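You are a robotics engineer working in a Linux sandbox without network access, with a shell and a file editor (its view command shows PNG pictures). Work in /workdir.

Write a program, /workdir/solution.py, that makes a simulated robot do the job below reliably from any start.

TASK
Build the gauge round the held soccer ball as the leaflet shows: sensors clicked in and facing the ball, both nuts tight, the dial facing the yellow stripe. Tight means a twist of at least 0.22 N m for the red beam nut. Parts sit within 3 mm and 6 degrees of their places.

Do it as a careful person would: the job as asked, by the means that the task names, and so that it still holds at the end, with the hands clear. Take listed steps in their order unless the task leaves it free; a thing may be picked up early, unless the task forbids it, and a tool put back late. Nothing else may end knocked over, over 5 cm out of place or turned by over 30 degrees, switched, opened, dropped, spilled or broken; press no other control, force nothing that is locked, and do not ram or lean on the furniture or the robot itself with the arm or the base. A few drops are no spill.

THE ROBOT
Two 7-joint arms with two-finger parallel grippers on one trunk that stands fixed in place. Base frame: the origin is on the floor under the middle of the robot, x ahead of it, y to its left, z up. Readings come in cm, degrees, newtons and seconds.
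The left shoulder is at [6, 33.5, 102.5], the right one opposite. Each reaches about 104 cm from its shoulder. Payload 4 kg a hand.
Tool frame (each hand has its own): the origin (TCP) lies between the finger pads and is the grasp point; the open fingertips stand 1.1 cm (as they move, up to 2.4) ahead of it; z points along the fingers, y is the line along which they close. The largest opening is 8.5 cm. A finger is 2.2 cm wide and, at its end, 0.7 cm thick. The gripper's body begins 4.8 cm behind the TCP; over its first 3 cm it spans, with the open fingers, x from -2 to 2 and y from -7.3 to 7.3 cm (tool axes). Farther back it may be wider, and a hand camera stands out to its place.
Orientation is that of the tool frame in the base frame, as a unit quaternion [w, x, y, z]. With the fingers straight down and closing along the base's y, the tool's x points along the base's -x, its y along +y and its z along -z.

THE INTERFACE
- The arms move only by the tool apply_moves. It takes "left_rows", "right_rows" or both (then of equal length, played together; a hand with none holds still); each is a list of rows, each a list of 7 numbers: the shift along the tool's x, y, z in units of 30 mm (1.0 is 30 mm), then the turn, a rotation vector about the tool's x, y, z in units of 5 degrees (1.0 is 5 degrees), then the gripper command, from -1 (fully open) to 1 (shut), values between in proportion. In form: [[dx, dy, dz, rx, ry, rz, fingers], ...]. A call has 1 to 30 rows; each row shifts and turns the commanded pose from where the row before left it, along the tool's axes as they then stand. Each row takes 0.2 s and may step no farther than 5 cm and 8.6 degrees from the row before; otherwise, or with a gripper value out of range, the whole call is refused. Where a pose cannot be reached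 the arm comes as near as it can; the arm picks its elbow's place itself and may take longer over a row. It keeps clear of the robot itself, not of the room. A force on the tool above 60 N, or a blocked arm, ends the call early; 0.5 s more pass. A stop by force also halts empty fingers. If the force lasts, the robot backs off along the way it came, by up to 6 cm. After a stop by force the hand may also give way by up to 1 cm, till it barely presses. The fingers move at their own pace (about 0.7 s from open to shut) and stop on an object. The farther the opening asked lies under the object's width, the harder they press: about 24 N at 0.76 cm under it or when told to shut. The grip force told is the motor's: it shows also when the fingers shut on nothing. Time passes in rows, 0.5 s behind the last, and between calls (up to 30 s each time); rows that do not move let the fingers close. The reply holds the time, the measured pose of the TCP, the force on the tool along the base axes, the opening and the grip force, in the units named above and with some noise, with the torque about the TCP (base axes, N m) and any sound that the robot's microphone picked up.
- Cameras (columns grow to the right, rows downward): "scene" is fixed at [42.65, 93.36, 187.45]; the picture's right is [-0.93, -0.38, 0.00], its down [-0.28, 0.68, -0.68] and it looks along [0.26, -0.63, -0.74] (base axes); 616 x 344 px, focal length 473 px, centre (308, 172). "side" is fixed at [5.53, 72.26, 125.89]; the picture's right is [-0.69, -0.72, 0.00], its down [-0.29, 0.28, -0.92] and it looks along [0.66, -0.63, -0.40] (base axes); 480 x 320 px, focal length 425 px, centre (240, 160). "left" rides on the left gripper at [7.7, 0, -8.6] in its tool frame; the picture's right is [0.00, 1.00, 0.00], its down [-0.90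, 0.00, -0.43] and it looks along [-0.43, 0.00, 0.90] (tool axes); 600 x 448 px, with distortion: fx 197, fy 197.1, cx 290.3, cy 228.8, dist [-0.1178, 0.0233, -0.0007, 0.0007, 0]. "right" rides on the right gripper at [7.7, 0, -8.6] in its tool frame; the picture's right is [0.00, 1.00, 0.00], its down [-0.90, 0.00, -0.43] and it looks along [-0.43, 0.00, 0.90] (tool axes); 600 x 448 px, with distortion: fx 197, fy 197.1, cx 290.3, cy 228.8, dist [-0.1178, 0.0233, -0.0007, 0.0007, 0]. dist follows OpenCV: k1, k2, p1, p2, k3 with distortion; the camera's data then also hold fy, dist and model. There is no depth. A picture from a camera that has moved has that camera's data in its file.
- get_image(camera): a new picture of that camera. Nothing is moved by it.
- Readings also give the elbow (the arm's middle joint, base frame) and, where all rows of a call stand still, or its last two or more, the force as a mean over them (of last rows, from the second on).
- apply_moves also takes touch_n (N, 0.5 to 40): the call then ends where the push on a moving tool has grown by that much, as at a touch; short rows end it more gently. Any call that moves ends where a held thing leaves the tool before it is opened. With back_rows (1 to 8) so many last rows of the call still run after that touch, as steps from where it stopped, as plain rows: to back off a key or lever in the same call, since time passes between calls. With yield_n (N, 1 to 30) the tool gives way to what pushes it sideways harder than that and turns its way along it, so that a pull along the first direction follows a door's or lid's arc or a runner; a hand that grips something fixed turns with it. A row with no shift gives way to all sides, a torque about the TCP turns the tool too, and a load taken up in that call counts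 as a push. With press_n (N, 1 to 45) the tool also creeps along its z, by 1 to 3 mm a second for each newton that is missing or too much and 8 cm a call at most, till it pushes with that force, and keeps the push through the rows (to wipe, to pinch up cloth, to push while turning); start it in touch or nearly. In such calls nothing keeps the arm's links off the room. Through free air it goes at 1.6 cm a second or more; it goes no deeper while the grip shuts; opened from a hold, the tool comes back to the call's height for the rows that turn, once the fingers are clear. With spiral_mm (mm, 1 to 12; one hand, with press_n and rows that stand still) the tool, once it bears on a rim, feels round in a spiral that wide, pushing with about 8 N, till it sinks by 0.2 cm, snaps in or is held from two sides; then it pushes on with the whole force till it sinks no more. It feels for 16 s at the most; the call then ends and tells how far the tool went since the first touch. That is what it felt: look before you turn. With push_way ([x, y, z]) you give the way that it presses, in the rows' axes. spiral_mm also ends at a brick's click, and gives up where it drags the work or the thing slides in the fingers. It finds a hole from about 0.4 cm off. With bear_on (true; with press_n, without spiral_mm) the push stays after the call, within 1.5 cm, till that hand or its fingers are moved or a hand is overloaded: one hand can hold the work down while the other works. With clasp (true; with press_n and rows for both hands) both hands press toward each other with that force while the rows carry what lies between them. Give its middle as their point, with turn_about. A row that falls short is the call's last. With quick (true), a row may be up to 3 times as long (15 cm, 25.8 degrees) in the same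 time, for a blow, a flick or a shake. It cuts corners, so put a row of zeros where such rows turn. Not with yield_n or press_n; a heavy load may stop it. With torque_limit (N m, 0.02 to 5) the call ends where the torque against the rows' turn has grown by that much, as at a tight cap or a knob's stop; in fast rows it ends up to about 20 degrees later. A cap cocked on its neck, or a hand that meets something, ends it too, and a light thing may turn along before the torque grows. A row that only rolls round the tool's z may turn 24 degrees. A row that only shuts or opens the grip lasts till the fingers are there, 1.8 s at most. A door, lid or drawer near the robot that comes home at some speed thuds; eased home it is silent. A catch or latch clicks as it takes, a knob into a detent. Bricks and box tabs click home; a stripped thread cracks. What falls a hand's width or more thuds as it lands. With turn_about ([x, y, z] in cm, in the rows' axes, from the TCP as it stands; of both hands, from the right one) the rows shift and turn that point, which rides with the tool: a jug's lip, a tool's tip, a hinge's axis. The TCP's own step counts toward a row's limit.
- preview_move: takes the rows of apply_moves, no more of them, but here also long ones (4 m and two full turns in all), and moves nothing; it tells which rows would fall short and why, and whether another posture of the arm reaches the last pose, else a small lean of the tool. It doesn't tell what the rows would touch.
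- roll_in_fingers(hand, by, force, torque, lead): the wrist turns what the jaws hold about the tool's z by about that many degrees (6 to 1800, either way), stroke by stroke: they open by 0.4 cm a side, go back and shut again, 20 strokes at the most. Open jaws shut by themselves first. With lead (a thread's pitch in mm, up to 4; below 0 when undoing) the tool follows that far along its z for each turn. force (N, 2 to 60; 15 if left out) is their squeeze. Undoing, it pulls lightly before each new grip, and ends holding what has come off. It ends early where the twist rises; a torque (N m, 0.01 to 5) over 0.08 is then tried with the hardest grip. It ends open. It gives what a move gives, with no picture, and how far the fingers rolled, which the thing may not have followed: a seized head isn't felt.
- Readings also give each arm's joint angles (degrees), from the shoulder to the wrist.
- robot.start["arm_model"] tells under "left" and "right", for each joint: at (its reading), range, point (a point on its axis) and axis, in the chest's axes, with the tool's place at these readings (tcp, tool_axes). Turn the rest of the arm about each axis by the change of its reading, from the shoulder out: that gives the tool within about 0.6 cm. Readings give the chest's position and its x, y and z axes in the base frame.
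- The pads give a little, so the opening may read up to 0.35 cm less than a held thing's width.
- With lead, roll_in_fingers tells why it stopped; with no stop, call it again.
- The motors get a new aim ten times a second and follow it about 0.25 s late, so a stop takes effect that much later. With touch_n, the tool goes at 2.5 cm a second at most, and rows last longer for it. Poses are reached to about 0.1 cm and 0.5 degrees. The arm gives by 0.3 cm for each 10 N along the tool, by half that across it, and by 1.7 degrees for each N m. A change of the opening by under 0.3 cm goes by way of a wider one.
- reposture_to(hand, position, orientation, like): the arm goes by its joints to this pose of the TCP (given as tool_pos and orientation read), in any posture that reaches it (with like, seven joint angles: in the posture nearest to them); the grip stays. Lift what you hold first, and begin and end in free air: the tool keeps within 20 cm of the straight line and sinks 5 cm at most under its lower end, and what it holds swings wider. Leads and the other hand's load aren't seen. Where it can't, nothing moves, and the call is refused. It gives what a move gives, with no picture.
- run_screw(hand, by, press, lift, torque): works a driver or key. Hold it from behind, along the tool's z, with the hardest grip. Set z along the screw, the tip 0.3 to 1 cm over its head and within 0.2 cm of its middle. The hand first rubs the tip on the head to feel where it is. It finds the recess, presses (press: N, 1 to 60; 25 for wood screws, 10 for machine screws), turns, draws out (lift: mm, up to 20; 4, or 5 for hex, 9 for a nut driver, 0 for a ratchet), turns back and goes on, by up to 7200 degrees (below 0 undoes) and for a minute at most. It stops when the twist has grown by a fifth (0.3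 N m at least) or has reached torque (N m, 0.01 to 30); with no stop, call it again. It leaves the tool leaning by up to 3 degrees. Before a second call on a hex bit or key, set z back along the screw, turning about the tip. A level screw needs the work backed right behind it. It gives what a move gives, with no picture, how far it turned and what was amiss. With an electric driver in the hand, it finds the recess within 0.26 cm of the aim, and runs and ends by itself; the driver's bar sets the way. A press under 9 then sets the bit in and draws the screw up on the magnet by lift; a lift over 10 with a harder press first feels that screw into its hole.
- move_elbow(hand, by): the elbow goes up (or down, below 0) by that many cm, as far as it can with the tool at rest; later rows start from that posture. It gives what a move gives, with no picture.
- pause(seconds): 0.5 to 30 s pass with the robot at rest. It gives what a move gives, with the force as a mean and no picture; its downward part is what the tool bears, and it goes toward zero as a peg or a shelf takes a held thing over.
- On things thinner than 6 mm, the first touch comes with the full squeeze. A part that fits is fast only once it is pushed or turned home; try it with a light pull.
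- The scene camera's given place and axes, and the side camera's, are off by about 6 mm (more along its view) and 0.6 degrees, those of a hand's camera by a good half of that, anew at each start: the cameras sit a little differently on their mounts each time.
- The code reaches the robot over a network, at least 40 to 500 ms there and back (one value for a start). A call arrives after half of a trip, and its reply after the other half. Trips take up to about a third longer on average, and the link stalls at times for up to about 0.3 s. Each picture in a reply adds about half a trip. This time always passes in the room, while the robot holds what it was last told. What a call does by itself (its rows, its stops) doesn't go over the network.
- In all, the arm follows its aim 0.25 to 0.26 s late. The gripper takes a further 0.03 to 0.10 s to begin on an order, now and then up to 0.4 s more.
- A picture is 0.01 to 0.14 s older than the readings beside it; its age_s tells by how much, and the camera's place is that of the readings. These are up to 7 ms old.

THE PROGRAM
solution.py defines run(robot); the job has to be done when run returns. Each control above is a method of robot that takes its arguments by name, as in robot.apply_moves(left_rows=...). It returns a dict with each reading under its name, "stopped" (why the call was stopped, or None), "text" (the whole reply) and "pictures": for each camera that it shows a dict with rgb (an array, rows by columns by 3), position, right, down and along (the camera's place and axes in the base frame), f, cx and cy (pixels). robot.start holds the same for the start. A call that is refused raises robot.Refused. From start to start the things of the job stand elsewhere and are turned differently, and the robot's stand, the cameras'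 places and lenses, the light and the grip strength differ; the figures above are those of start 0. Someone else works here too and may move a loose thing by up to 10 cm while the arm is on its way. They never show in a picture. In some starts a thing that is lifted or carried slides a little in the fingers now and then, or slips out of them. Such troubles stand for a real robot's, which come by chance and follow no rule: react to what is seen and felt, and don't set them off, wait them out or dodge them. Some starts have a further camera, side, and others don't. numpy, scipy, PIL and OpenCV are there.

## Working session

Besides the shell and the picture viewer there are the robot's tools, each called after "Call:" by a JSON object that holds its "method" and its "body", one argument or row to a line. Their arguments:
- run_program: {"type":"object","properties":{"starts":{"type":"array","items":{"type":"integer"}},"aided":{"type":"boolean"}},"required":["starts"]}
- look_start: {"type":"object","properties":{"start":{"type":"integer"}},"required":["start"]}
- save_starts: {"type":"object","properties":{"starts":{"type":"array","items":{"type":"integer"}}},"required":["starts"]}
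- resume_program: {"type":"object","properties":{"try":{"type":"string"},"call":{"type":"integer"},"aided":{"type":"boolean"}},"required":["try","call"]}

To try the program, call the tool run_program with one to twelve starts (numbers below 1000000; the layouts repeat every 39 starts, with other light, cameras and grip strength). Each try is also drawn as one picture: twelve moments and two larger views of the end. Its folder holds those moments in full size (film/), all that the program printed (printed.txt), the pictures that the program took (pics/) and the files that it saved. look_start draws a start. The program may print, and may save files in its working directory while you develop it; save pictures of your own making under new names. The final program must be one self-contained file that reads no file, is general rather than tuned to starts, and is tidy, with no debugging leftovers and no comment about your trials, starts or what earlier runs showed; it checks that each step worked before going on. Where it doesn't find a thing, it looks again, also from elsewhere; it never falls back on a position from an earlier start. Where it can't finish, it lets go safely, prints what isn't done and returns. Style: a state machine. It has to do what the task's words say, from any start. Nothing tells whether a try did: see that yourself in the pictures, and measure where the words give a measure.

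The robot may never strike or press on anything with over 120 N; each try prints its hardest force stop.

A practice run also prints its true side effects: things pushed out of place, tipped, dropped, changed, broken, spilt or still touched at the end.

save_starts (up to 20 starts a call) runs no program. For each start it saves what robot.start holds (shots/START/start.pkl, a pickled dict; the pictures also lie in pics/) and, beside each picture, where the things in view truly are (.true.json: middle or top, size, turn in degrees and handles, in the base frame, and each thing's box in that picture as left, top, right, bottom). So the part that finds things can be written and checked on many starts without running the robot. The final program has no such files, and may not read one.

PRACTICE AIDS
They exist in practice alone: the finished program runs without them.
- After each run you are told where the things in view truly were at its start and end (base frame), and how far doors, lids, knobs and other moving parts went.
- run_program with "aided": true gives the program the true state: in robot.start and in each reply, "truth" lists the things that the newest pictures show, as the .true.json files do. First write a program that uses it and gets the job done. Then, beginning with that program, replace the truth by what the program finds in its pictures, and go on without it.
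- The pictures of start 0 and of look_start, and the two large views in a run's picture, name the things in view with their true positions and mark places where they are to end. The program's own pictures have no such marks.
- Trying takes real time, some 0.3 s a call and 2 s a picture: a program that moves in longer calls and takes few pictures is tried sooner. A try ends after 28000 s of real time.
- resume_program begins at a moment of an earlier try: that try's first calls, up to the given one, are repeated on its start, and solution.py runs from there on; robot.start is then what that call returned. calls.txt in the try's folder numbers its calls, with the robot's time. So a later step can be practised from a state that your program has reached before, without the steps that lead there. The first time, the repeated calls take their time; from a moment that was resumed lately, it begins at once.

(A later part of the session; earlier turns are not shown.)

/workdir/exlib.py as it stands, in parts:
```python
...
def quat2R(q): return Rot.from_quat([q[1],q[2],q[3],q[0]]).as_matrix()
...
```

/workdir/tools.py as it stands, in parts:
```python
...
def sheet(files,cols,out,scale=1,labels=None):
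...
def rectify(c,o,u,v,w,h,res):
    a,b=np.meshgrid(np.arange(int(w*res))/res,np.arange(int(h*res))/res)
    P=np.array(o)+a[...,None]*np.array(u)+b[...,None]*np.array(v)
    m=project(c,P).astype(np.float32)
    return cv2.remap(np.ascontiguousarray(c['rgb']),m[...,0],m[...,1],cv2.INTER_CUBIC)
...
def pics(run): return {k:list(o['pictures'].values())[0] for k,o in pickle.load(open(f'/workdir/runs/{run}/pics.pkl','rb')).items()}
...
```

Call:
{"method": "run_program", "body": {
  "starts": [0,1,2,3,4,5]
}}

```text
start 0: the program ran to its end; ended at 59 s after 29 calls; force stops 0; side effects: none; picture: runs/006_start0/film.png
truly, at the start (base frame, cm): profile post middle [73.0, 17.1, 75.5], turned -82.0 degrees; square spacer middle [83.0, -36.9, 77.0], turned -119.0 degrees; sensor carrier middle [68.0, -40.7, 75.3], turned -87.0 degrees; profile post middle [69.0, 26.9, 75.5], turned -89.0 degrees; square spacer middle [81.5, -43.5, 77.0], turned -100.0 degrees; sensor carrier middle [70.0, -55.1, 75.3], turned -115.0 degrees; gauge beam middle [72.7, 34.2, 74.8], turned 4.0 degrees; gauge bush middle [58.8, -3.8, 75.2], turned -112.0 degrees; dial gauge middle [57.2, -49.9, 80.4], turned -94.0 degrees; distance sensor middle [58.1, -37.8, 79.3], turned -94.0 degrees; red beam nut middle [54.3, 12.2, 74.9], turned -88.0 degrees; distance sensor middle [57.7, -43.3, 79.3], turned -94.0 degrees; red beam nut middle [55.6, -29.2, 74.9], turned -75.0 degrees; soccer ball middle [71.8, -9.8, 90.1], turned 150.0 degrees
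truly, at the end (base frame, cm): profile post middle [73.0, 17.1, 75.5], turned -82.0 degrees; square spacer middle [83.0, -36.9, 77.0], turned -119.0 degrees; sensor carrier middle [68.0, -40.7, 75.3], turned -87.0 degrees; profile post middle [69.0, 26.9, 75.5], turned -89.0 degrees; square spacer middle [81.5, -43.5, 77.0], turned -100.0 degrees; sensor carrier middle [70.0, -55.1, 75.3], turned -115.0 degrees; gauge beam middle [72.7, 34.2, 74.8], turned 4.0 degrees; gauge bush middle [58.8, -3.8, 75.2], turned -112.0 degrees; dial gauge middle [57.2, -49.9, 80.4], turned -94.0 degrees; distance sensor middle [58.1, -37.8, 79.3], turned -94.0 degrees; red beam nut middle [54.3, 12.2, 74.9], turned -88.0 degrees; distance sensor middle [57.7, -43.3, 79.3], turned -94.0 degrees; red beam nut middle [55.6, -29.2, 74.9], turned -75.0 degrees; soccer ball middle [71.8, -9.8, 90.1], turned 150.0 degrees; gauge block middle [57.7, -43.8, 76.1], turned -94.0 degrees
.9, -0.2, -0.5] T[0.01, 0.0, 0.01] w8.54 gf0.1 J[-41.2, 47.7, -48.2, 116.8, 111.0, -62.7, -33.6]  
   like [-42.7  47.3 -50.5 118.1 110.6 -61.4 -33.6] from [24.1 12.6 15.7 95.2 -0.2 52.8 -9.2]
t26.9 left [ 43.96   3.92 112.07] err [-0.04 -0.08  0.07] [ 0.03  0.02 -0.18] F[0.3, -0.2, -0.2] T[0.0, 0.02, 0.03] w8.54 gf0.1 J[-34.0, 68.1, -54.7, 118.1, 98.9, -67.4, -12.3]  
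t30.9 right [ 44.01  -7.97 109.94] err [ 0.01  0.03 -0.06] [0.   0.   0.11] F[0.0, 0.2, 0.1] T[0.01, 0.03, 0.01] w8.52 gf0.0 J[34.0, 19.5, 1.2, 72.7, -0.5, 87.8, -32.7]  
   like [ 33.3  19.6  -0.   72.5   0.   87.9 -33.3] from [ -7.6  13.9  12.7  93.4 -11.8  54.6  24.8]
t32.0 right [ 43.97  -8.   109.97]  F[-0.3, 0.2, -0.4] T[0.0, 0.01, 0.01] w8.52 gf0.0 J[33.9, 19.4, 1.2, 72.8, -0.5, 87.8, -32.7]  
t33.1 right [ 44.05  -7.94 110.05] err [0.05 0.06 0.05] [0.11 0.11 0.11] F[-0.5, -0.8, -0.5] T[-0.01, 0.0, 0.0] w8.52 gf0.1 J[33.9, 19.6, 1.2, 72.5, -0.5, 88.0, -32.6]  
t35.7 right [ 44.04  -7.94 110.08]  F[-0.3, 0.2, 0.3] T[-0.01, 0.01, -0.01] w2.43 gf0.0 J[33.9, 19.5, 1.2, 72.5, -0.5, 87.9, -32.7]  
t36.8 right [ 43.96  -8.06 109.96] err [-0.04 -0.06 -0.04] [-0.34 -0.23 -0.46] F[0.1, -0.2, -0.6] T[0.0, -0.01, 0.0] w2.43 gf0.0 J[34.3, 19.4, 1.4, 72.8, -0.1, 87.8, -33.3]  
t43.4 right [ 44.    -8.05 110.  ] err [ 0.   -0.05  0.  ] [ 0.08 -0.08  0.16] F[-0.5, -0.6, -0.1] T[0.0, 0.02, 0.0] w2.43 gf0.0 J[31.7, 19.5, -2.1, 72.8, 0.7, 87.6, 56.4]  
   like [33.3 19.6 -0.  72.5  0.  87.9 56.7] from [ 34.3  19.4   1.4  72.8  -0.1  87.8 -33.3]
t45.1 right [ 44.    -8.03 110.  ]  F[-0.1, 0.0, -0.2] T[-0.01, 0.01, 0.01] w8.47 gf0.1 J[31.7, 19.5, -2.1, 72.8, 0.7, 87.6, 56.3]  
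t46.1 right [ 44.    -8.04 110.  ] err [ 0.   -0.04  0.  ] [ 0.08 -0.08  0.16] F[1.1, 0.3, 0.6] T[-0.01, -0.03, 0.0] w8.47 gf0.1 J[31.7, 19.5, -2.1, 72.8, 0.7, 87.6, 56.3]  
t48.8 right [ 43.98  -7.95 110.  ]  F[1.5, -0.3, 0.2] T[0.01, -0.02, 0.01] w2.4 gf0.1 J[31.8, 19.8, -2.2, 72.3, 0.7, 88.1, 56.3]  
t49.9 right [ 44.02  -8.07 110.01] err [ 0.02 -0.07  0.01] [0.   0.16 0.08] F[0.3, 0.2, 0.7] T[0.0, -0.03, 0.0] w2.4 gf0.0 J[31.6, 19.8, -2.1, 72.4, 0.6, 88.1, 56.4]  
t54.2 right [ 44.01 -11.87 100.01] err [0.01 0.13 0.01] [-0.11 -0.46 -0.34] F[0.2, -0.7, -0.5] T[0.02, 0.02, -0.04] w2.4 gf0.1 J[40.7, 19.5, 16.0, 92.0, -5.4, 69.1, -24.1]  
t58.0 right [ 44.   -12.02 100.04] err [ 0.   -0.02  0.04] [-0.08  0.08  0.16] F[-0.4, -0.3, -0.1] T[0.03, 0.06, 0.0] w2.4 gf0.0 J[26.4, 19.7, -3.2, 91.1, 1.2, 69.4, 60.2]  
wall 90.46614480018616

start 1: the program ran to its end; ended at 56 s after 29 calls; force stops 0; side effects: none; picture: runs/006_start1/film.png
truly, at the start (base frame, cm): profile post middle [71.8, 17.3, 75.5], turned -83.0 degrees; square spacer middle [84.4, -35.1, 77.0], turned -103.0 degrees; sensor carrier middle [64.2, -37.4, 75.3], turned -90.0 degrees; profile post middle [70.9, 23.9, 75.5], turned -90.0 degrees; square spacer middle [70.2, -41.5, 77.0], turned -92.0 degrees; sensor carrier middle [69.1, -54.5, 75.3], turned -102.0 degrees; gauge beam middle [75.9, 30.3, 74.8], turned -2.0 degrees; gauge bush middle [55.4, -8.0, 75.2], turned -106.0 degrees; dial gauge middle [56.5, -49.3, 80.4], turned -93.0 degrees; distance sensor middle [57.0, -37.2, 79.3], turned -93.0 degrees; red beam nut middle [58.7, 10.1, 74.9], turned -84.0 degrees; distance sensor middle [56.8, -42.7, 79.3], turned -93.0 degrees; red beam nut middle [58.5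, -29.2, 74.9], turned -73.0 degrees; soccer ball middle [71.8, -9.8, 90.1], turned 150.0 degrees; gauge block middle [56.7, -43.2, 76.1], turned -93.0 degrees
truly, at the end (base frame, cm): profile post middle [71.8, 17.3, 75.5], turned -83.0 degrees; square spacer middle [84.4, -35.1, 77.0], turned -103.0 degrees; sensor carrier middle [64.2, -37.4, 75.3], turned -90.0 degrees; profile post middle [70.9, 23.9, 75.5], turned -90.0 degrees; square spacer middle [70.2, -41.5, 77.0], turned -92.0 degrees; sensor carrier middle [69.1, -54.5, 75.3], turned -102.0 degrees; gauge beam middle [75.9, 30.3, 74.8], turned -2.0 degrees; gauge bush middle [55.4, -8.0, 75.2], turned -106.0 degrees; dial gauge middle [56.5, -49.3, 80.4], turned -93.0 degrees; distance sensor middle [57.0, -37.2, 79.3], turned -93.0 degrees; red beam nut middle [58.7, 10.1, 74.9], turned -84.0 degrees; distance sensor middle [56.8, -42.7, 79.3], turned -93.0 degrees; red beam nut middle [58.5, -29.2, 74.9], turned -73.0 degrees; soccer ball middle [71.8, -9.8, 90.1], turned 150.0 degrees; gauge block middle [56.7, -43.2, 76.1], turned -93.0 degrees
1, 0.02, 0.0] w8.48 gf0.1 J[-41.6, 47.9, -48.7, 117.1, 110.8, -62.2, -33.1]  
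   like [-42.7  47.3 -50.6 118.2 110.6 -61.4 -33.6] from [23.1 12.7 14.3 95.1  0.4 52.9 -9.8]
t26.2 left [ 43.77   3.77 112.14] err [-0.23 -0.23  0.14] [-0.04  0.17 -0.27] F[0.5, -0.3, 0.7] T[-0.01, 0.02, 0.03] w8.48 gf0.1 J[-34.0, 68.3, -55.1, 118.3, 98.9, -67.0, -12.4]  
t30.1 right [ 44.01  -8.01 110.  ] err [ 0.01 -0.01  0.  ] [0.23 0.   0.23] F[0.6, -0.3, -0.3] T[0.04, 0.03, -0.01] w8.53 gf0.1 J[32.8, 19.4, -0.3, 72.8, -0.1, 87.6, -32.9]  
   like [ 33.3  19.6   0.   72.6  -0.   87.8 -33.3] from [ -6.5  14.   14.1  93.4 -12.1  54.6  25.2]
t31.1 right [ 44.    -8.01 109.99]  F[0.3, 0.3, 0.3] T[0.01, -0.02, 0.0] w8.53 gf0.0 J[32.8, 19.4, -0.3, 72.8, -0.1, 87.6, -32.9]  
t32.1 right [ 44.01  -8.01 110.  ] err [ 0.01 -0.01  0.  ] [-0.23 -0.23 -0.34] F[-0.5, -0.6, -0.5] T[-0.01, -0.01, -0.01] w8.53 gf0.1 J[33.2, 19.5, -0.2, 72.7, 0.4, 87.7, -33.7]  
t34.4 right [ 44.    -7.98 109.94]  F[-0.5, 0.5, 0.3] T[-0.01, 0.01, 0.0] w2.42 gf0.0 J[33.2, 19.8, -0.2, 72.4, 0.3, 88.1, -33.7]  
t35.4 right [ 44.09  -7.96 110.07] err [0.09 0.04 0.07] [-0.11 -0.34  0.23] F[-1.1, 0.4, 0.0] T[0.01, -0.02, 0.04] w2.42 gf0.0 J[33.2, 19.5, -0.3, 72.5, 0.4, 87.8, -33.2]  
t41.7 right [ 44.02  -7.97 109.94] err [ 0.02  0.03 -0.06] [-0.   -0.16 -0.32] F[-0.6, -1.0, 0.2] T[-0.03, 0.0, -0.02] w2.42 gf0.1 J[31.5, 19.5, -2.6, 72.8, 1.0, 87.5, 55.7]  
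   like [33.3 19.6  0.  72.6 -0.  87.8 56.7] from [ 33.2  19.5  -0.3  72.5   0.4  87.8 -33.2]
t43.2 right [ 43.95  -8.   110.06]  F[0.3, -0.3, -1.0] T[-0.02, -0.01, -0.04] w8.5 gf0.0 J[31.5, 19.4, -2.7, 72.8, 1.0, 87.6, 56.1]  
t44.2 right [ 44.09  -7.98 109.93] err [ 0.09  0.02 -0.07] [-0.24  0.24  0.08] F[0.0, -0.1, 0.0] T[-0.01, 0.02, -0.03] w8.5 gf0.1 J[31.4, 20.0, -2.7, 72.2, 1.0, 88.1, 56.1]  
t46.6 right [ 44.07  -7.98 109.94]  F[0.0, -0.6, 0.3] T[0.01, -0.02, 0.02] w2.32 gf0.1 J[31.4, 19.9, -2.7, 72.2, 1.0, 88.1, 56.1]  
t47.6 right [ 43.99  -7.96 110.06] err [-0.01  0.04  0.06] [ 0.32 -0.16 -0.16] F[-0.3, 0.5, -0.7] T[-0.02, -0.02, -0.01] w2.32 gf0.1 J[31.3, 19.5, -2.7, 72.7, 0.7, 87.7, 56.0]  
t51.6 right [ 43.8  -12.06  99.79] err [-0.2  -0.06 -0.21] [-0.34  0.34 -0.11] F[-0.4, 0.5, -0.4] T[0.0, 0.0, 0.0] w2.32 gf0.0 J[40.2, 19.7, 15.6, 91.9, -5.4, 69.6, -23.6]  
t55.3 right [ 44.19 -11.95 100.13] err [0.19 0.05 0.13] [ 0.41 -0.24  0.16] F[1.4, 1.3, 0.6] T[0.0, 0.02, -0.01] w2.32 gf0.0 J[27.6, 19.4, -1.3, 91.3, 0.2, 68.9, 61.3]  
wall 89.2357485294342

start 2: the program ran to its end; ended at 53 s after 29 calls; force stops 0; side effects: none; picture: runs/006_start2/film.png
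truly, at the start (base frame, cm): profile post middle [73.9, 16.7, 75.5], turned -100.0 degrees; square spacer middle [87.7, -32.1, 77.0], turned -96.0 degrees; sensor carrier middle [68.1, -38.5, 75.3], turned -84.0 degrees; profile post middle [69.6, 26.0, 75.5], turned -95.0 degrees; square spacer middle [86.1, -40.3, 77.0], turned -113.0 degrees; sensor carrier middle [74.4, -54.0, 75.3], turned -80.0 degrees; gauge beam middle [72.0, 35.9, 74.8], turned -3.0 degrees; gauge bush middle [59.4, 3.1, 75.2], turned -105.0 degrees; dial gauge middle [56.3, -54.7, 80.4], turned -94.0 degrees; distance sensor middle [57.0, -42.7, 79.3], turned -94.0 degrees; red beam nut middle [58.3, 9.2, 74.9], turned -90.0 degrees; distance sensor middle [56.7, -48.2, 79.3], turned -94.0 degrees; red beam nut middle [58.0, -31.9, 74.9], turned -126.0 degrees; soccer ball middle [71.8, -9.8, 90.1], turned 150.0 degrees
truly, at the end (base frame, cm): profile post middle [73.9, 16.7, 75.5], turned -100.0 degrees; square spacer middle [87.7, -32.1, 77.0], turned -96.0 degrees; sensor carrier middle [68.1, -38.5, 75.3], turned -84.0 degrees; profile post middle [69.6, 26.0, 75.5], turned -95.0 degrees; square spacer middle [86.1, -40.3, 77.0], turned -113.0 degrees; sensor carrier middle [74.4, -54.0, 75.3], turned -80.0 degrees; gauge beam middle [72.0, 35.9, 74.8], turned -3.0 degrees; gauge bush middle [59.4, 3.1, 75.2], turned -105.0 degrees; dial gauge middle [56.3, -54.7, 80.4], turned -94.0 degrees; distance sensor middle [57.0, -42.7, 79.3], turned -94.0 degrees; red beam nut middle [58.3, 9.2, 74.9], turned -90.0 degrees; distance sensor middle [56.7, -48.2, 79.3], turned -94.0 degrees; red beam nut middle [58.0, -31.9, 74.9], turned -126.0 degrees; soccer ball middle [71.8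, -9.8, 90.1], turned 150.0 degrees
0.6, 0.5] T[-0.05, 0.0, 0.01] w8.51 gf0.0 J[-41.4, 48.0, -48.6, 116.8, 111.0, -62.4, -33.3]  
   like [-42.7  47.3 -50.5 118.2 110.6 -61.4 -33.6] from [23.4 12.6 15.  95.3 -0.3 52.7 -9.1]
t25.7 left [ 44.     3.93 112.01] err [ 0.   -0.07  0.01] [-0.04  0.17 -0.27] F[-0.1, -0.8, 0.3] T[0.03, -0.01, 0.0] w8.51 gf0.0 J[-34.0, 68.4, -54.9, 117.8, 99.4, -67.2, -12.9]  
t29.6 right [ 44.01  -7.96 110.03] err [0.01 0.04 0.03] [-0.11 -0.11  0.23] F[0.5, 0.5, 0.3] T[0.0, 0.01, -0.02] w8.54 gf0.0 J[33.9, 19.5, 0.9, 72.6, -0.1, 87.8, -32.8]  
   like [ 33.3  19.5  -0.   72.6   0.   87.8 -33.3] from [ -7.9  13.9  12.4  93.4 -11.6  54.5  24.9]
t30.4 right [ 44.03  -8.01 110.02]  F[0.4, 0.8, -0.5] T[-0.02, 0.0, -0.01] w8.54 gf0.1 J[33.9, 19.5, 1.0, 72.6, -0.2, 87.8, -32.8]  
t31.3 right [ 44.03  -8.   110.03] err [0.03 0.   0.03] [-0.11 -0.11 -0.34] F[-0.5, 0.1, -0.3] T[-0.01, 0.03, 0.01] w8.54 gf0.0 J[33.9, 19.5, 1.0, 72.6, -0.2, 87.8, -33.2]  
t33.4 right [ 44.03  -8.   110.03]  F[0.0, 0.1, -0.4] T[-0.01, -0.01, -0.01] w2.35 gf0.1 J[33.9, 19.5, 1.0, 72.6, -0.2, 87.8, -33.2]  
t34.3 right [ 43.96  -7.97 110.05] err [-0.04  0.03  0.05] [0.34 0.11 0.11] F[0.2, 0.4, 0.0] T[0.0, 0.02, -0.01] w2.35 gf0.1 J[33.6, 19.5, 0.9, 72.7, -0.6, 87.8, -32.7]  
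t40.2 right [ 44.01  -7.99 110.04] err [0.01 0.01 0.04] [-0.   -0.16 -0.16] F[-0.2, 0.2, -0.6] T[0.0, -0.02, -0.04] w2.35 gf0.0 J[31.2, 19.6, -3.0, 72.6, 1.1, 87.8, 55.8]  
   like [33.3 19.5 -0.  72.6  0.  87.8 56.7] from [ 33.6  19.5   0.9  72.7  -0.6  87.8 -32.7]
t41.7 right [ 44.01  -7.99 110.05]  F[-0.8, 0.5, 0.8] T[-0.03, -0.01, 0.02] w8.5 gf0.0 J[31.2, 19.6, -3.0, 72.6, 1.1, 87.8, 55.8]  
t42.6 right [ 44.    -7.98 109.91] err [ 0.    0.02 -0.09] [-0.   -0.16 -0.16] F[0.0, 0.0, 0.1] T[-0.01, -0.01, -0.01] w8.5 gf0.2 J[31.2, 19.6, -3.0, 72.7, 1.1, 87.6, 55.8]  
t44.6 right [ 43.94  -7.98 109.91]  F[0.0, 0.7, 0.0] T[0.0, 0.02, 0.0] w2.3 gf0.0 J[31.1, 19.7, -3.1, 72.5, 0.9, 87.9, 55.9]  
t45.5 right [ 44.04  -8.07 110.05] err [ 0.04 -0.07  0.05] [0.   0.16 0.4 ] F[0.2, -0.3, -0.7] T[0.01, -0.02, -0.01] w2.3 gf0.1 J[30.9, 19.7, -3.2, 72.3, 0.9, 88.1, 56.5]  
t49.2 right [ 44.07 -11.85  99.98] err [ 0.07  0.15 -0.02] [-0.23  0.   -0.11] F[-0.4, 0.1, 0.6] T[0.04, -0.03, -0.02] w2.3 gf0.1 J[39.8, 19.8, 15.1, 91.5, -5.3, 69.6, -23.9]  
t52.5 right [ 44.01 -12.09 100.01] err [ 0.01 -0.09  0.01] [ 0.08 -0.24  0.08] F[0.9, -0.1, 0.1] T[-0.01, 0.01, 0.03] w2.3 gf0.1 J[27.3, 19.3, -1.9, 91.7, 0.7, 68.7, 60.8]  
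wall 87.7718152999878

start 3: the program ran to its end; ended at 50 s after 29 calls; force stops 0; side effects: none; picture: runs/006_start3/film.png
truly, at the start (base frame, cm): profile post middle [74.6, 19.1, 75.5], turned -86.0 degrees; square spacer middle [80.2, -34.3, 77.0], turned -60.0 degrees; sensor carrier middle [67.0, -38.3, 75.3], turned -93.0 degrees; profile post middle [73.1, 24.9, 75.5], turned -90.0 degrees; square spacer middle [87.7, -34.0, 77.0], turned -121.0 degrees; sensor carrier middle [66.3, -49.9, 75.3], turned -90.0 degrees; gauge beam middle [76.9, 32.2, 74.8], turned -4.0 degrees; gauge bush middle [56.3, 3.7, 75.2], turned -108.0 degrees; dial gauge middle [58.1, -48.2, 80.4], turned -84.0 degrees; distance sensor middle [56.8, -36.2, 79.3], turned -84.0 degrees; red beam nut middle [56.2, 11.0, 74.9], turned -111.0 degrees; distance sensor middle [57.4, -41.7, 79.3], turned -84.0 degrees; red beam nut middle [58.3, -28.8, 74.9], turned -90.0 degrees; soccer ball middle [71.8, -9.8, 90.1], turned 150.0 degrees; gauge block middle [57.4, -42.2, 76.1], turned -84.0 degrees
truly, at the end (base frame, cm): profile post middle [74.6, 19.1, 75.5], turned -86.0 degrees; square spacer middle [80.2, -34.3, 77.0], turned -60.0 degrees; sensor carrier middle [67.0, -38.3, 75.3], turned -93.0 degrees; profile post middle [73.1, 24.9, 75.5], turned -90.0 degrees; square spacer middle [87.7, -34.0, 77.0], turned -121.0 degrees; sensor carrier middle [66.3, -49.9, 75.3], turned -90.0 degrees; gauge beam middle [76.9, 32.2, 74.8], turned -4.0 degrees; gauge bush middle [56.3, 3.7, 75.2], turned -108.0 degrees; dial gauge middle [58.1, -48.2, 80.4], turned -84.0 degrees; distance sensor middle [56.8, -36.2, 79.3], turned -84.0 degrees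; red beam nut middle [56.2, 11.0, 74.9], turned -111.0 degrees; distance sensor middle [57.4, -41.7, 79.3], turned -84.0 degrees; red beam nut middle [58.3, -28.8, 74.9], turned -90.0 degrees; soccer ball middle [71.8, -9.8, 90.1], turned 150.0 degrees; gauge block middle [57.4, -42.2, 76.1], turned -84.0 degrees
 0.03] w8.52 gf0.1 J[-41.4, 48.0, -48.6, 117.0, 110.9, -62.4, -33.1]  
   like [-42.7  47.3 -50.6 118.2 110.6 -61.4 -33.6] from [22.6 12.5 13.8 95.3  0.2 52.7 -9.4]
t25.0 left [ 44.03   3.87 112.17] err [ 0.03 -0.13  0.17] [ 0.09  0.17 -0.27] F[-0.3, -1.1, 0.9] T[-0.02, 0.01, -0.01] w8.52 gf0.1 J[-34.0, 68.1, -55.0, 117.8, 99.2, -67.2, -13.1]  
t28.7 right [ 43.97  -7.95 109.95] err [-0.03  0.05 -0.05] [ 0.11 -0.11  0.11] F[0.5, 0.1, -0.5] T[0.0, 0.01, -0.02] w8.51 gf0.0 J[34.1, 19.4, 1.3, 72.8, -0.5, 87.6, -32.7]  
   like [ 33.3  19.6  -0.   72.6  -0.   87.9 -33.3] from [ -7.4  14.   12.9  93.3 -11.6  54.8  24.9]
t29.5 right [ 43.98  -8.   109.98]  F[0.7, -0.5, -0.3] T[-0.02, 0.01, -0.01] w8.51 gf0.2 J[34.0, 19.4, 1.4, 72.9, -0.5, 87.6, -32.6]  
t30.3 right [ 43.98  -7.98 110.06] err [-0.02  0.02  0.06] [-0.34  0.11  0.11] F[0.5, 1.2, -1.2] T[-0.03, 0.0, 0.0] w8.51 gf0.1 J[34.2, 19.7, 1.4, 72.2, -0.3, 88.3, -32.8]  
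t32.0 right [ 44.01  -8.02 110.05]  F[-0.3, -0.1, 0.1] T[0.02, -0.01, 0.0] w2.42 gf0.1 J[34.1, 19.6, 1.4, 72.4, -0.4, 88.1, -32.8]  
t32.8 right [ 44.03  -8.   109.95] err [ 0.03  0.   -0.05] [-0.23  0.11  0.11] F[0.3, 1.2, 0.0] T[0.0, -0.01, 0.0] w2.42 gf0.0 J[34.1, 19.6, 1.4, 72.6, -0.4, 87.9, -32.8]  
t38.4 right [ 44.02  -7.99 109.98] err [ 0.02  0.01 -0.02] [-0.08 -0.24 -0.16] F[0.0, 0.4, 0.7] T[0.03, 0.02, -0.03] w2.42 gf0.1 J[31.9, 19.5, -2.1, 72.8, 0.9, 87.6, 55.9]  
   like [33.3 19.6 -0.  72.6 -0.  87.9 56.7] from [ 34.1  19.6   1.4  72.6  -0.4  87.9 -32.8]
t39.8 right [ 44.02  -7.99 109.98]  F[-0.1, -0.3, -0.7] T[0.01, -0.02, -0.02] w8.53 gf0.0 J[31.9, 19.5, -2.1, 72.8, 0.9, 87.6, 55.9]  
t40.5 right [ 43.99  -7.98 110.01] err [-0.01  0.02  0.01] [-0.16  0.32  0.32] F[-0.5, 0.6, 0.4] T[0.02, 0.02, -0.02] w8.53 gf0.0 J[31.8, 19.9, -2.2, 72.1, 0.7, 88.4, 56.4]  
t42.2 right [ 43.96  -8.03 110.  ]  F[0.3, 1.3, -0.4] T[-0.04, 0.0, 0.02] w2.36 gf0.1 J[31.5, 19.7, -2.2, 72.4, 0.4, 88.2, 56.7]  
t43.0 right [ 43.95  -8.02 110.11] err [-0.05 -0.02  0.11] [-0.16 -0.16  0.32] F[0.2, -0.9, -0.6] T[-0.04, -0.01, 0.03] w2.36 gf0.0 J[31.9, 19.5, -2.2, 72.6, 1.0, 87.9, 56.3]  
t46.3 right [ 44.04 -11.92  99.83] err [ 0.04  0.08 -0.17] [ 0.    0.11 -0.34] F[0.7, -0.4, -1.3] T[0.03, 0.02, -0.01] w2.36 gf0.1 J[40.2, 19.8, 15.7, 91.8, -5.6, 69.3, -23.6]  
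t49.5 right [ 44.01 -12.01 100.06] err [ 0.01 -0.01  0.06] [-0.   -0.32  0.  ] F[0.0, 0.6, -0.1] T[-0.02, -0.03, 0.02] w2.36 gf0.1 J[27.9, 19.3, -1.3, 91.6, 0.7, 68.8, 60.6]  
wall 77.0047857761383

start 4: the program ran to its end; ended at 52 s after 29 calls; force stops 0; side effects: none; picture: runs/006_start4/film.png
truly, at the start (base frame, cm): profile post middle [73.8, 17.4, 75.5], turned -85.0 degrees; square spacer middle [82.7, -32.1, 77.0], turned -57.0 degrees; sensor carrier middle [66.2, -38.6, 75.3], turned -84.0 degrees; profile post middle [74.2, 25.7, 75.5], turned -89.0 degrees; square spacer middle [81.0, -47.6, 77.0], turned -97.0 degrees; sensor carrier middle [64.3, -54.9, 75.3], turned -110.0 degrees; gauge beam middle [76.2, 32.3, 74.8], turned 5.0 degrees; gauge bush middle [58.5, -9.9, 75.2], turned -122.0 degrees; dial gauge middle [55.6, -53.8, 80.4], turned -90.0 degrees; distance sensor middle [55.5, -41.7, 79.3], turned -90.0 degrees; red beam nut middle [58.1, 10.1, 74.9], turned -97.0 degrees; distance sensor middle [55.5, -47.2, 79.3], turned -90.0 degrees; red beam nut middle [57.2, -33.9, 74.9], turned -77.0 degrees; soccer ball middle [71.8, -9.8, 90.1], turned 150.0 degrees; gauge block middle [55.5, -47.7, 76.1], turned -90.0 degrees
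truly, at the end (base frame, cm): profile post middle [73.8, 17.4, 75.5], turned -85.0 degrees; square spacer middle [82.7, -32.1, 77.0], turned -57.0 degrees; sensor carrier middle [66.2, -38.6, 75.3], turned -84.0 degrees; profile post middle [74.2, 25.7, 75.5], turned -89.0 degrees; square spacer middle [81.0, -47.6, 77.0], turned -97.0 degrees; sensor carrier middle [64.3, -54.9, 75.3], turned -110.0 degrees; gauge beam middle [76.2, 32.3, 74.8], turned 5.0 degrees; gauge bush middle [58.5, -9.9, 75.2], turned -122.0 degrees; dial gauge middle [55.6, -53.8, 80.4], turned -90.0 degrees; distance sensor middle [55.5, -41.7, 79.3], turned -90.0 degrees; red beam nut middle [58.1, 10.1, 74.9], turned -97.0 degrees; distance sensor middle [55.5, -47.2, 79.3], turned -90.0 degrees; red beam nut middle [57.2, -33.9, 74.9], turned -77.0 degrees; soccer ball middle [71.8, -9.8, 90.1], turned 150.0 degrees; gauge block middle [55.5, -47.7, 76.1], turned -90.0 degrees
[0.01, 0.0, 0.01] w8.53 gf0.0 J[-41.3, 47.7, -48.3, 117.0, 110.7, -62.5, -33.0]  
   like [-42.7  47.3 -50.5 118.2 110.6 -61.4 -33.6] from [24.5 12.7 16.1 95.2 -0.1 52.8 -9.3]
t25.4 left [ 44.     3.88 112.04] err [ 0.   -0.12  0.04] [-0.33  0.02 -0.18] F[0.2, 0.1, -0.9] T[0.0, -0.04, 0.02] w8.53 gf0.1 J[-33.8, 68.4, -54.7, 117.9, 99.1, -67.6, -12.4]  
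t29.1 right [ 44.05  -7.98 110.05] err [0.05 0.02 0.05] [-0.11  0.   -0.11] F[0.9, -0.1, 1.5] T[-0.04, 0.08, 0.0] w8.53 gf0.3 J[33.2, 19.6, -0.1, 72.4, 0.1, 88.0, -33.3]  
   like [ 33.3  19.6  -0.   72.6   0.   87.8 -33.3] from [ -6.6  14.1  14.1  93.3 -12.4  54.8  25.5]
t30.0 right [ 44.04  -8.02 110.  ]  F[0.2, 0.5, 0.5] T[-0.01, -0.02, 0.0] w8.53 gf0.0 J[33.2, 19.7, -0.1, 72.4, 0.1, 88.1, -33.3]  
t30.8 right [ 43.9   -7.96 110.01] err [-0.1   0.04  0.01] [ 0.23 -0.23 -0.11] F[-0.7, -0.3, 0.4] T[0.03, 0.01, 0.05] w8.53 gf0.0 J[33.2, 19.2, -0.1, 73.0, 0.0, 87.4, -33.3]  
t32.8 right [ 43.93  -7.96 110.  ]  F[0.3, 0.4, -0.4] T[-0.01, 0.02, 0.01] w2.38 gf0.2 J[33.1, 19.3, -0.1, 73.0, 0.0, 87.4, -33.3]  
t33.6 right [ 44.05  -8.   109.98] err [ 0.05  0.   -0.02] [-0.11  0.11  0.46] F[0.3, 0.0, 0.0] T[0.01, 0.02, -0.01] w2.38 gf0.0 J[33.1, 19.7, -0.2, 72.4, 0.1, 88.0, -32.8]  
t39.4 right [ 44.01  -7.99 109.97] err [ 0.01  0.01 -0.03] [-0.   -0.16  0.  ] F[-0.1, 0.6, -0.5] T[-0.02, 0.04, -0.02] w2.38 gf0.1 J[31.3, 19.6, -3.0, 72.7, 1.1, 87.7, 55.9]  
   like [33.3 19.6 -0.  72.6  0.  87.8 56.7] from [ 33.1  19.7  -0.2  72.4   0.1  88.  -32.8]
t40.9 right [ 44.01  -7.99 109.97]  F[0.8, -0.2, -0.3] T[0.02, 0.02, -0.01] w8.54 gf0.1 J[31.3, 19.6, -3.0, 72.7, 1.1, 87.7, 55.9]  
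t41.7 right [ 44.01  -7.99 109.97] err [ 0.01  0.01 -0.03] [-0.   -0.16  0.  ] F[-1.1, 0.2, -0.3] T[-0.02, -0.03, -0.01] w8.54 gf0.0 J[31.3, 19.6, -3.0, 72.7, 1.1, 87.7, 55.9]  
t43.6 right [ 43.97  -8.02 110.06]  F[0.7, -0.2, -0.5] T[0.01, 0.03, 0.03] w2.46 gf0.0 J[31.3, 19.4, -3.0, 72.7, 1.1, 87.8, 55.9]  
t44.5 right [ 44.04  -7.94 109.98] err [ 0.04  0.06 -0.02] [0.   0.49 0.  ] F[0.9, 0.3, 0.1] T[0.02, 0.02, 0.0] w2.46 gf0.0 J[31.1, 20.1, -3.0, 71.9, 0.8, 88.5, 56.1]  
t48.0 right [ 43.98 -12.06  99.97] err [-0.02 -0.06 -0.03] [ 0.   -0.23 -0.34] F[0.3, 0.5, -0.7] T[0.02, 0.02, -0.04] w2.46 gf0.0 J[39.7, 19.4, 15.1, 92.1, -5.2, 69.1, -23.9]  
t51.4 right [ 44.01 -12.03  99.97] err [ 0.01 -0.03 -0.03] [-0.   -0.16  0.16] F[0.1, 0.7, 0.4] T[0.0, 0.03, -0.01] w2.46 gf0.2 J[27.5, 19.5, -1.8, 91.5, 0.6, 69.0, 60.9]  
wall 78.73567342758179

start 5: the program ran to its end; ended at 56 s after 29 calls; force stops 0; side effects: none; picture: runs/006_start5/film.png
truly, at the start (base frame, cm): profile post middle [70.8, 19.6, 75.5], turned -87.0 degrees; square spacer middle [78.0, -39.1, 77.0], turned -73.0 degrees; sensor carrier middle [67.4, -38.0, 75.3], turned -101.0 degrees; profile post middle [73.1, 24.9, 75.5], turned -90.0 degrees; square spacer middle [74.1, -45.4, 77.0], turned -82.0 degrees; sensor carrier middle [75.2, -55.3, 75.3], turned -64.0 degrees; gauge beam middle [72.5, 29.8, 74.8], turned 0.0 degrees; gauge bush middle [61.6, 1.7, 75.2], turned -93.0 degrees; dial gauge middle [59.6, -52.4, 80.4], turned -90.0 degrees; distance sensor middle [59.6, -40.3, 79.3], turned -90.0 degrees; red beam nut middle [58.7, 12.0, 74.9], turned -75.0 degrees; distance sensor middle [59.6, -45.8, 79.3], turned -90.0 degrees; red beam nut middle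 [60.6, -31.2, 74.9], turned -81.0 degrees; soccer ball middle [71.8, -9.8, 90.1], turned 150.0 degrees
truly, at the end (base frame, cm): profile post middle [70.8, 19.6, 75.5], turned -87.0 degrees; square spacer middle [78.0, -39.1, 77.0], turned -73.0 degrees; sensor carrier middle [67.4, -38.0, 75.3], turned -101.0 degrees; profile post middle [73.1, 24.9, 75.5], turned -90.0 degrees; square spacer middle [74.1, -45.4, 77.0], turned -82.0 degrees; sensor carrier middle [75.2, -55.3, 75.3], turned -64.0 degrees; gauge beam middle [72.5, 29.8, 74.8], turned 0.0 degrees; gauge bush middle [61.6, 1.7, 75.2], turned -93.0 degrees; dial gauge middle [59.6, -52.4, 80.4], turned -90.0 degrees; distance sensor middle [59.6, -40.3, 79.3], turned -90.0 degrees; red beam nut middle [58.7, 12.0, 74.9], turned -75.0 degrees; distance sensor middle [59.6, -45.8, 79.3], turned -90.0 degrees; red beam nut middle [60.6, -31.2, 74.9], turned -81.0 degrees; soccer ball middle [71.8, -9.8, 90.1], turned 150.0 degrees; gauge block middle [59.6, -46.3, 76.1], turned -90.0 degrees
 T[-0.01, 0.02, -0.02] w8.53 gf0.0 J[-41.2, 47.9, -48.3, 117.0, 110.7, -62.7, -32.9]  
   like [-42.7  47.3 -50.6 118.1 110.6 -61.4 -33.6] from [22.9 12.6 14.3 95.2  0.1 52.8 -9.5]
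t26.1 left [ 44.04   4.06 111.94] err [ 0.04  0.06 -0.06] [-0.04  0.27  0.17] F[-0.2, -0.8, -0.2] T[0.0, 0.01, 0.04] w8.53 gf0.1 J[-34.1, 68.3, -54.5, 118.3, 98.8, -67.5, -12.2]  
t30.0 right [ 43.99  -7.93 109.98] err [-0.01  0.07 -0.02] [0.34 0.   0.23] F[0.7, -0.1, 0.2] T[0.03, 0.03, 0.0] w8.53 gf0.1 J[33.3, 19.4, 0.5, 72.8, -0.5, 87.6, -32.7]  
   like [ 33.3  19.5  -0.   72.6  -0.   87.9 -33.3] from [ -6.   13.9  14.8  93.5 -12.5  54.7  25.3]
t31.0 right [ 44.    -7.97 109.97]  F[0.1, 0.0, 0.0] T[0.02, 0.0, -0.01] w8.53 gf0.2 J[33.3, 19.4, 0.5, 72.8, -0.5, 87.7, -32.6]  
t31.9 right [ 43.91  -8.05 110.  ] err [-0.09 -0.05  0.  ] [ 0.   -0.23 -0.34] F[0.2, -0.5, -1.0] T[0.01, -0.02, 0.0] w8.53 gf0.1 J[33.7, 19.3, 0.6, 73.0, 0.0, 87.6, -33.5]  
t34.3 right [ 43.92  -8.05 109.98]  F[-0.8, 0.1, -0.8] T[0.0, -0.01, 0.01] w2.37 gf0.0 J[33.7, 19.3, 0.6, 73.0, 0.0, 87.6, -33.5]  
t35.3 right [ 44.07  -8.06 110.08] err [ 0.07 -0.06  0.08] [-0.34  0.23  0.23] F[0.5, 0.6, -0.5] T[0.03, -0.02, 0.02] w2.37 gf0.1 J[33.5, 19.9, 0.5, 72.0, 0.0, 88.5, -32.8]  
t41.6 right [ 44.01  -7.97 110.01] err [0.01 0.03 0.01] [-0.08 -0.24  0.16] F[-0.1, -0.2, 0.5] T[0.01, -0.02, -0.01] w2.37 gf0.0 J[31.2, 19.6, -3.1, 72.6, 1.2, 87.7, 56.0]  
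   like [33.3 19.5 -0.  72.6 -0.  87.9 56.7] from [ 33.5  19.9   0.5  72.    0.   88.5 -32.8]
t43.1 right [ 44.01  -7.97 110.01]  F[-0.1, -0.5, 0.3] T[0.05, 0.01, 0.01] w8.52 gf0.0 J[31.3, 19.6, -3.1, 72.6, 1.2, 87.7, 56.0]  
t44.1 right [ 43.94  -8.03 110.02] err [-0.06 -0.03  0.02] [ 0.41  0.08 -0.32] F[0.1, 0.3, -0.5] T[0.02, 0.01, 0.02] w8.52 gf0.1 J[30.9, 19.5, -3.0, 72.8, 0.7, 87.7, 55.8]  
t46.5 right [ 43.96  -8.02 109.95]  F[0.2, 0.0, -0.1] T[-0.02, -0.01, 0.03] w2.39 gf0.0 J[30.9, 19.8, -3.1, 72.4, 0.7, 88.1, 55.8]  
t47.5 right [ 44.04  -7.93 110.05] err [0.04 0.07 0.05] [-0.   -0.32  0.16] F[-0.7, -0.2, 0.3] T[-0.02, -0.02, -0.01] w2.39 gf0.0 J[31.2, 19.5, -3.1, 72.6, 1.2, 87.7, 55.9]  
t51.5 right [ 43.95 -12.09  99.93] err [-0.05 -0.09 -0.07] [ 0.23  0.34 -0.23] F[-0.1, 0.0, 0.2] T[-0.03, 0.0, 0.0] w2.39 gf0.1 J[39.1, 19.6, 14.7, 91.8, -5.6, 69.5, -23.4]  
t55.0 right [ 44.04 -11.96 100.15] err [0.04 0.04 0.15] [-0.49 -0.32  0.32] F[-0.1, 0.5, -0.3] T[0.03, -0.03, -0.01] w2.39 gf0.0 J[27.5, 19.5, -2.2, 91.1, 1.3, 69.4, 60.3]  
wall 88.81166219711304
```

```bash
cd /workdir; grep wall runs/*/printed.txt; cat runs/006_start0/printed.txt | cut -c1-250
```

```text
runs/006_start0/printed.txt:wall 1797881629.8973606
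runs/006_start0/printed.txt:wall 19.476562976837158
runs/006_start0/printed.txt:wall 24.67223334312439
runs/006_start0/printed.txt:wall 90.46614480018616
runs/006_start1/printed.txt:wall 1797881630.1386194
runs/006_start1/printed.txt:wall 19.395212173461914
runs/006_start1/printed.txt:wall 24.20085906982422
runs/006_start1/printed.txt:wall 89.2357485294342
runs/006_start2/printed.txt:wall 1797881629.85787
runs/006_start2/printed.txt:wall 20.249162435531616
runs/006_start2/printed.txt:wall 25.360381603240967
runs/006_start2/printed.txt:wall 87.7718152999878
runs/006_start3/printed.txt:wall 1797881668.735396
runs/006_start3/printed.txt:wall 16.692088842391968
runs/006_start3/printed.txt:wall 21.02410364151001
runs/006_start3/printed.txt:wall 77.0047857761383
runs/006_start4/printed.txt:wall 1797881665.3360233
runs/006_start4/printed.txt:wall 16.82303261756897
runs/006_start4/printed.txt:wall 21.905622005462646
runs/006_start4/printed.txt:wall 78.73567342758179
runs/006_start5/printed.txt:wall 1797881630.6215792
runs/006_start5/printed.txt:wall 18.681981325149536
runs/006_start5/printed.txt:wall 23.414828300476074
runs/006_start5/printed.txt:wall 88.81166219711304
wall 1797881629.8973606
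t8.8 left [ 55.    24.99 104.98] err [ 0.   -0.01 -0.02] [ 0.13 -0.04 -0.09] F[1.2, 0.1, 0.4] T[-0.02, 0.02, 0.01] w8.54 gf0.1 J[24.1, 12.6, 15.7, 95.3, -0.2, 52.8, -9.2]  
   like [25.5 13.2 17.3 94.8 -0.9 52.9 -8.9] from [ -5.3  15.6 -37.2  88.    9.5  79.6 147.4]
time: 8.8
left_tool_pos: [55.0, 24.99, 104.98]
left_orientation: [-0.001, 0.985, -0.001, 0.174]
left_wrist_force: [1.2, 0.1, 0.4]
left_wrist_torque: [-0.02, 0.02, 0.01]
left_gripper_width: 8.54
left_grasp_force: 0.1
left_joint angles: [24.1, 12.6, 15.7, 95.3, -0.2, 52.8, -9.2]
left_elbow: [14.67, 29.73, 143.66]
right_tool_pos: [43.34, -15.39, 112.27]
right_orientation: [0.0, 0.0, 1.0, 0.0]
right_wrist_force: [0.5, -0.8, 0.4]
right_wrist_torque: [0.03, -0.03, -0.01]
right_gripper_width: 8.52
right_grasp_force: 0.0
right_joint angles: [0.4, 16.6, -34.9, 75.9, 9.4, 90.4, 145.8]
right_elbow: [17.87, -33.52, 143.13]
chest position: [-0.03, 0.01, 102.49]
chest axes: [[1.0, 0.0, 0.0], [0.0, 1.0, 0.0], [0.0, 0.0, 1.0]]
t15.9 right [ 54.99 -45.02 105.01] err [-0.01 -0.02  0.01] [ 0.13 -0.04 -0.09] F[-0.4, 0.2, -0.9] T[0.02, 0.0, 0.01] w8.52 gf0.0 J[-7.7, 13.9, 12.7, 93.4, -11.8, 54.6, 24.8]  
   like [ -5.   14.5  15.9  93.  -13.   54.7  25.6] from [  0.4  16.6 -34.9  75.9   9.4  90.4 145.8]
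wall 19.476562976837158
wall 24.67223334312439
t25.2 left [ 43.97   7.99 107.99] err [-0.03 -0.01 -0.01] [ 0.23  0.11 -0.11] F[0.9, -0.2, -0.5] T[0.01, 0.0, 0.01] w8.54 gf0.1 J[-41.2, 47.7, -48.2, 116.8, 111.0, -62.7, -33.6]  
   like [-42.7  47.3 -50.5 118.1 110.6 -61.4 -33.6] from [24.1 12.6 15.7 95.2 -0.2 52.8 -9.2]
t26.9 left [ 43.96   3.92 112.07] err [-0.04 -0.08  0.07] [ 0.03  0.02 -0.18] F[0.3, -0.2, -0.2] T[0.0, 0.02, 0.03] w8.54 gf0.1 J[-34.0, 68.1, -54.7, 118.1, 98.9, -67.4, -12.3]  
t30.9 right [ 44.01  -7.97 109.94] err [ 0.01  0.03 -0.06] [0.   0.   0.11] F[0.0, 0.2, 0.1] T[0.01, 0.03, 0.01] w8.52 gf0.0 J[34.0, 19.5, 1.2, 72.7, -0.5, 87.8, -32.7]  
   like [ 33.3  19.6  -0.   72.5   0.   87.9 -33.3] from [ -7.6  13.9  12.7  93.4 -11.8  54.6  24.8]
t32.0 right [ 43.97  -8.   109.97]  F[-0.3, 0.2, -0.4] T[0.0, 0.01, 0.01] w8.52 gf0.0 J[33.9, 19.4, 1.2, 72.8, -0.5, 87.8, -32.7]  
t33.1 right [ 44.05  -7.94 110.05] err [0.05 0.06 0.05] [0.11 0.11 0.11] F[-0.5, -0.8, -0.5] T[-0.01, 0.0, 0.0] w8.52 gf0.1 J[33.9, 19.6, 1.2, 72.5, -0.5, 88.0, -32.6]  
t35.7 right [ 44.04  -7.94 110.08]  F[-0.3, 0.2, 0.3] T[-0.01, 0.01, -0.01] w2.43 gf0.0 J[33.9, 19.5, 1.2, 72.5, -0.5, 87.9, -32.7]  
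t36.8 right [ 43.96  -8.06 109.96] err [-0.04 -0.06 -0.04] [-0.34 -0.23 -0.46] F[0.1, -0.2, -0.6] T[0.0, -0.01, 0.0] w2.43 gf0.0 J[34.3, 19.4, 1.4, 72.8, -0.1, 87.8, -33.3]  
t43.4 right [ 44.    -8.05 110.  ] err [ 0.   -0.05  0.  ] [ 0.08 -0.08  0.16] F[-0.5, -0.6, -0.1] T[0.0, 0.02, 0.0] w2.43 gf0.0 J[31.7, 19.5, -2.1, 72.8, 0.7, 87.6, 56.4]  
   like [33.3 19.6 -0.  72.5  0.  87.9 56.7] from [ 34.3  19.4   1.4  72.8  -0.1  87.8 -33.3]
t45.1 right [ 44.    -8.03 110.  ]  F[-0.1, 0.0, -0.2] T[-0.01, 0.01, 0.01] w8.47 gf0.1 J[31.7, 19.5, -2.1, 72.8, 0.7, 87.6, 56.3]  
t46.1 right [ 44.    -8.04 110.  ] err [ 0.   -0.04  0.  ] [ 0.08 -0.08  0.16] F[1.1, 0.3, 0.6] T[-0.01, -0.03, 0.0] w8.47 gf0.1 J[31.7, 19.5, -2.1, 72.8, 0.7, 87.6, 56.3]  
t48.8 right [ 43.98  -7.95 110.  ]  F[1.5, -0.3, 0.2] T[0.01, -0.02, 0.01] w2.4 gf0.1 J[31.8, 19.8, -2.2, 72.3, 0.7, 88.1, 56.3]  
t49.9 right [ 44.02  -8.07 110.01] err [ 0.02 -0.07  0.01] [0.   0.16 0.08] F[0.3, 0.2, 0.7] T[0.0, -0.03, 0.0] w2.4 gf0.0 J[31.6, 19.8, -2.1, 72.4, 0.6, 88.1, 56.4]  
t54.2 right [ 44.01 -11.87 100.01] err [0.01 0.13 0.01] [-0.11 -0.46 -0.34] F[0.2, -0.7, -0.5] T[0.02, 0.02, -0.04] w2.4 gf0.1 J[40.7, 19.5, 16.0, 92.0, -5.4, 69.1, -24.1]  
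t58.0 right [ 44.   -12.02 100.04] err [ 0.   -0.02  0.04] [-0.08  0.08  0.16] F[-0.4, -0.3, -0.1] T[0.03, 0.06, 0.0] w2.4 gf0.0 J[26.4, 19.7, -3.2, 91.1, 1.2, 69.4, 60.2]  
wall 90.46614480018616
```

```bash
cd /workdir; cat > t2.py <<'E'
from tools import *
from exlib import *
raw=pickle.load(open('runs/006_start3/pics.pkl','rb')); P=pics('006_start3')
def tv(k,plane,off,zc,size,px=640):
    st=raw[k]['state']; p=np.array(st['right_tool_pos']); R=quat2R(st['right_orientation'])
    u=R[:,plane]; n=R[:,1-plane]; n=n*np.sign(n@(P[k]['position']-p)); v=R[:,2]
    res=px/size
    im=rectify(P[k],p+n*off-u*size/2+v*(zc-size/2),u,v,size,size,res).astype(float)
    im=(255*(im/255).clip(0,1)**0.55).astype(np.uint8).copy()
    for a in range(-int(size/2),int(size/2)+1):
        for b in range(int(zc-size/2),int(zc+size/2)+1):
            cv2.circle(im,(int(round(px/2+a*res)),int(round(px/2+(b-zc)*res))),1 if (a%5 or b%5) else 3,(0,255,0) if (a or b) else (255,0,255),-1)
    return im
sheet([tv('g90_0.44',1,1.1,-4,16),tv('g90_-1',1,1.1,-4,16),tv('g0_0.44',0,0,-8,24),tv('far0',0,0,-16,40),tv('far90',1,0,-16,40),P['own0_0.44']['rgb']],3,'v/a.png')
E
python3 t2.py
```

```text
(no output)
```

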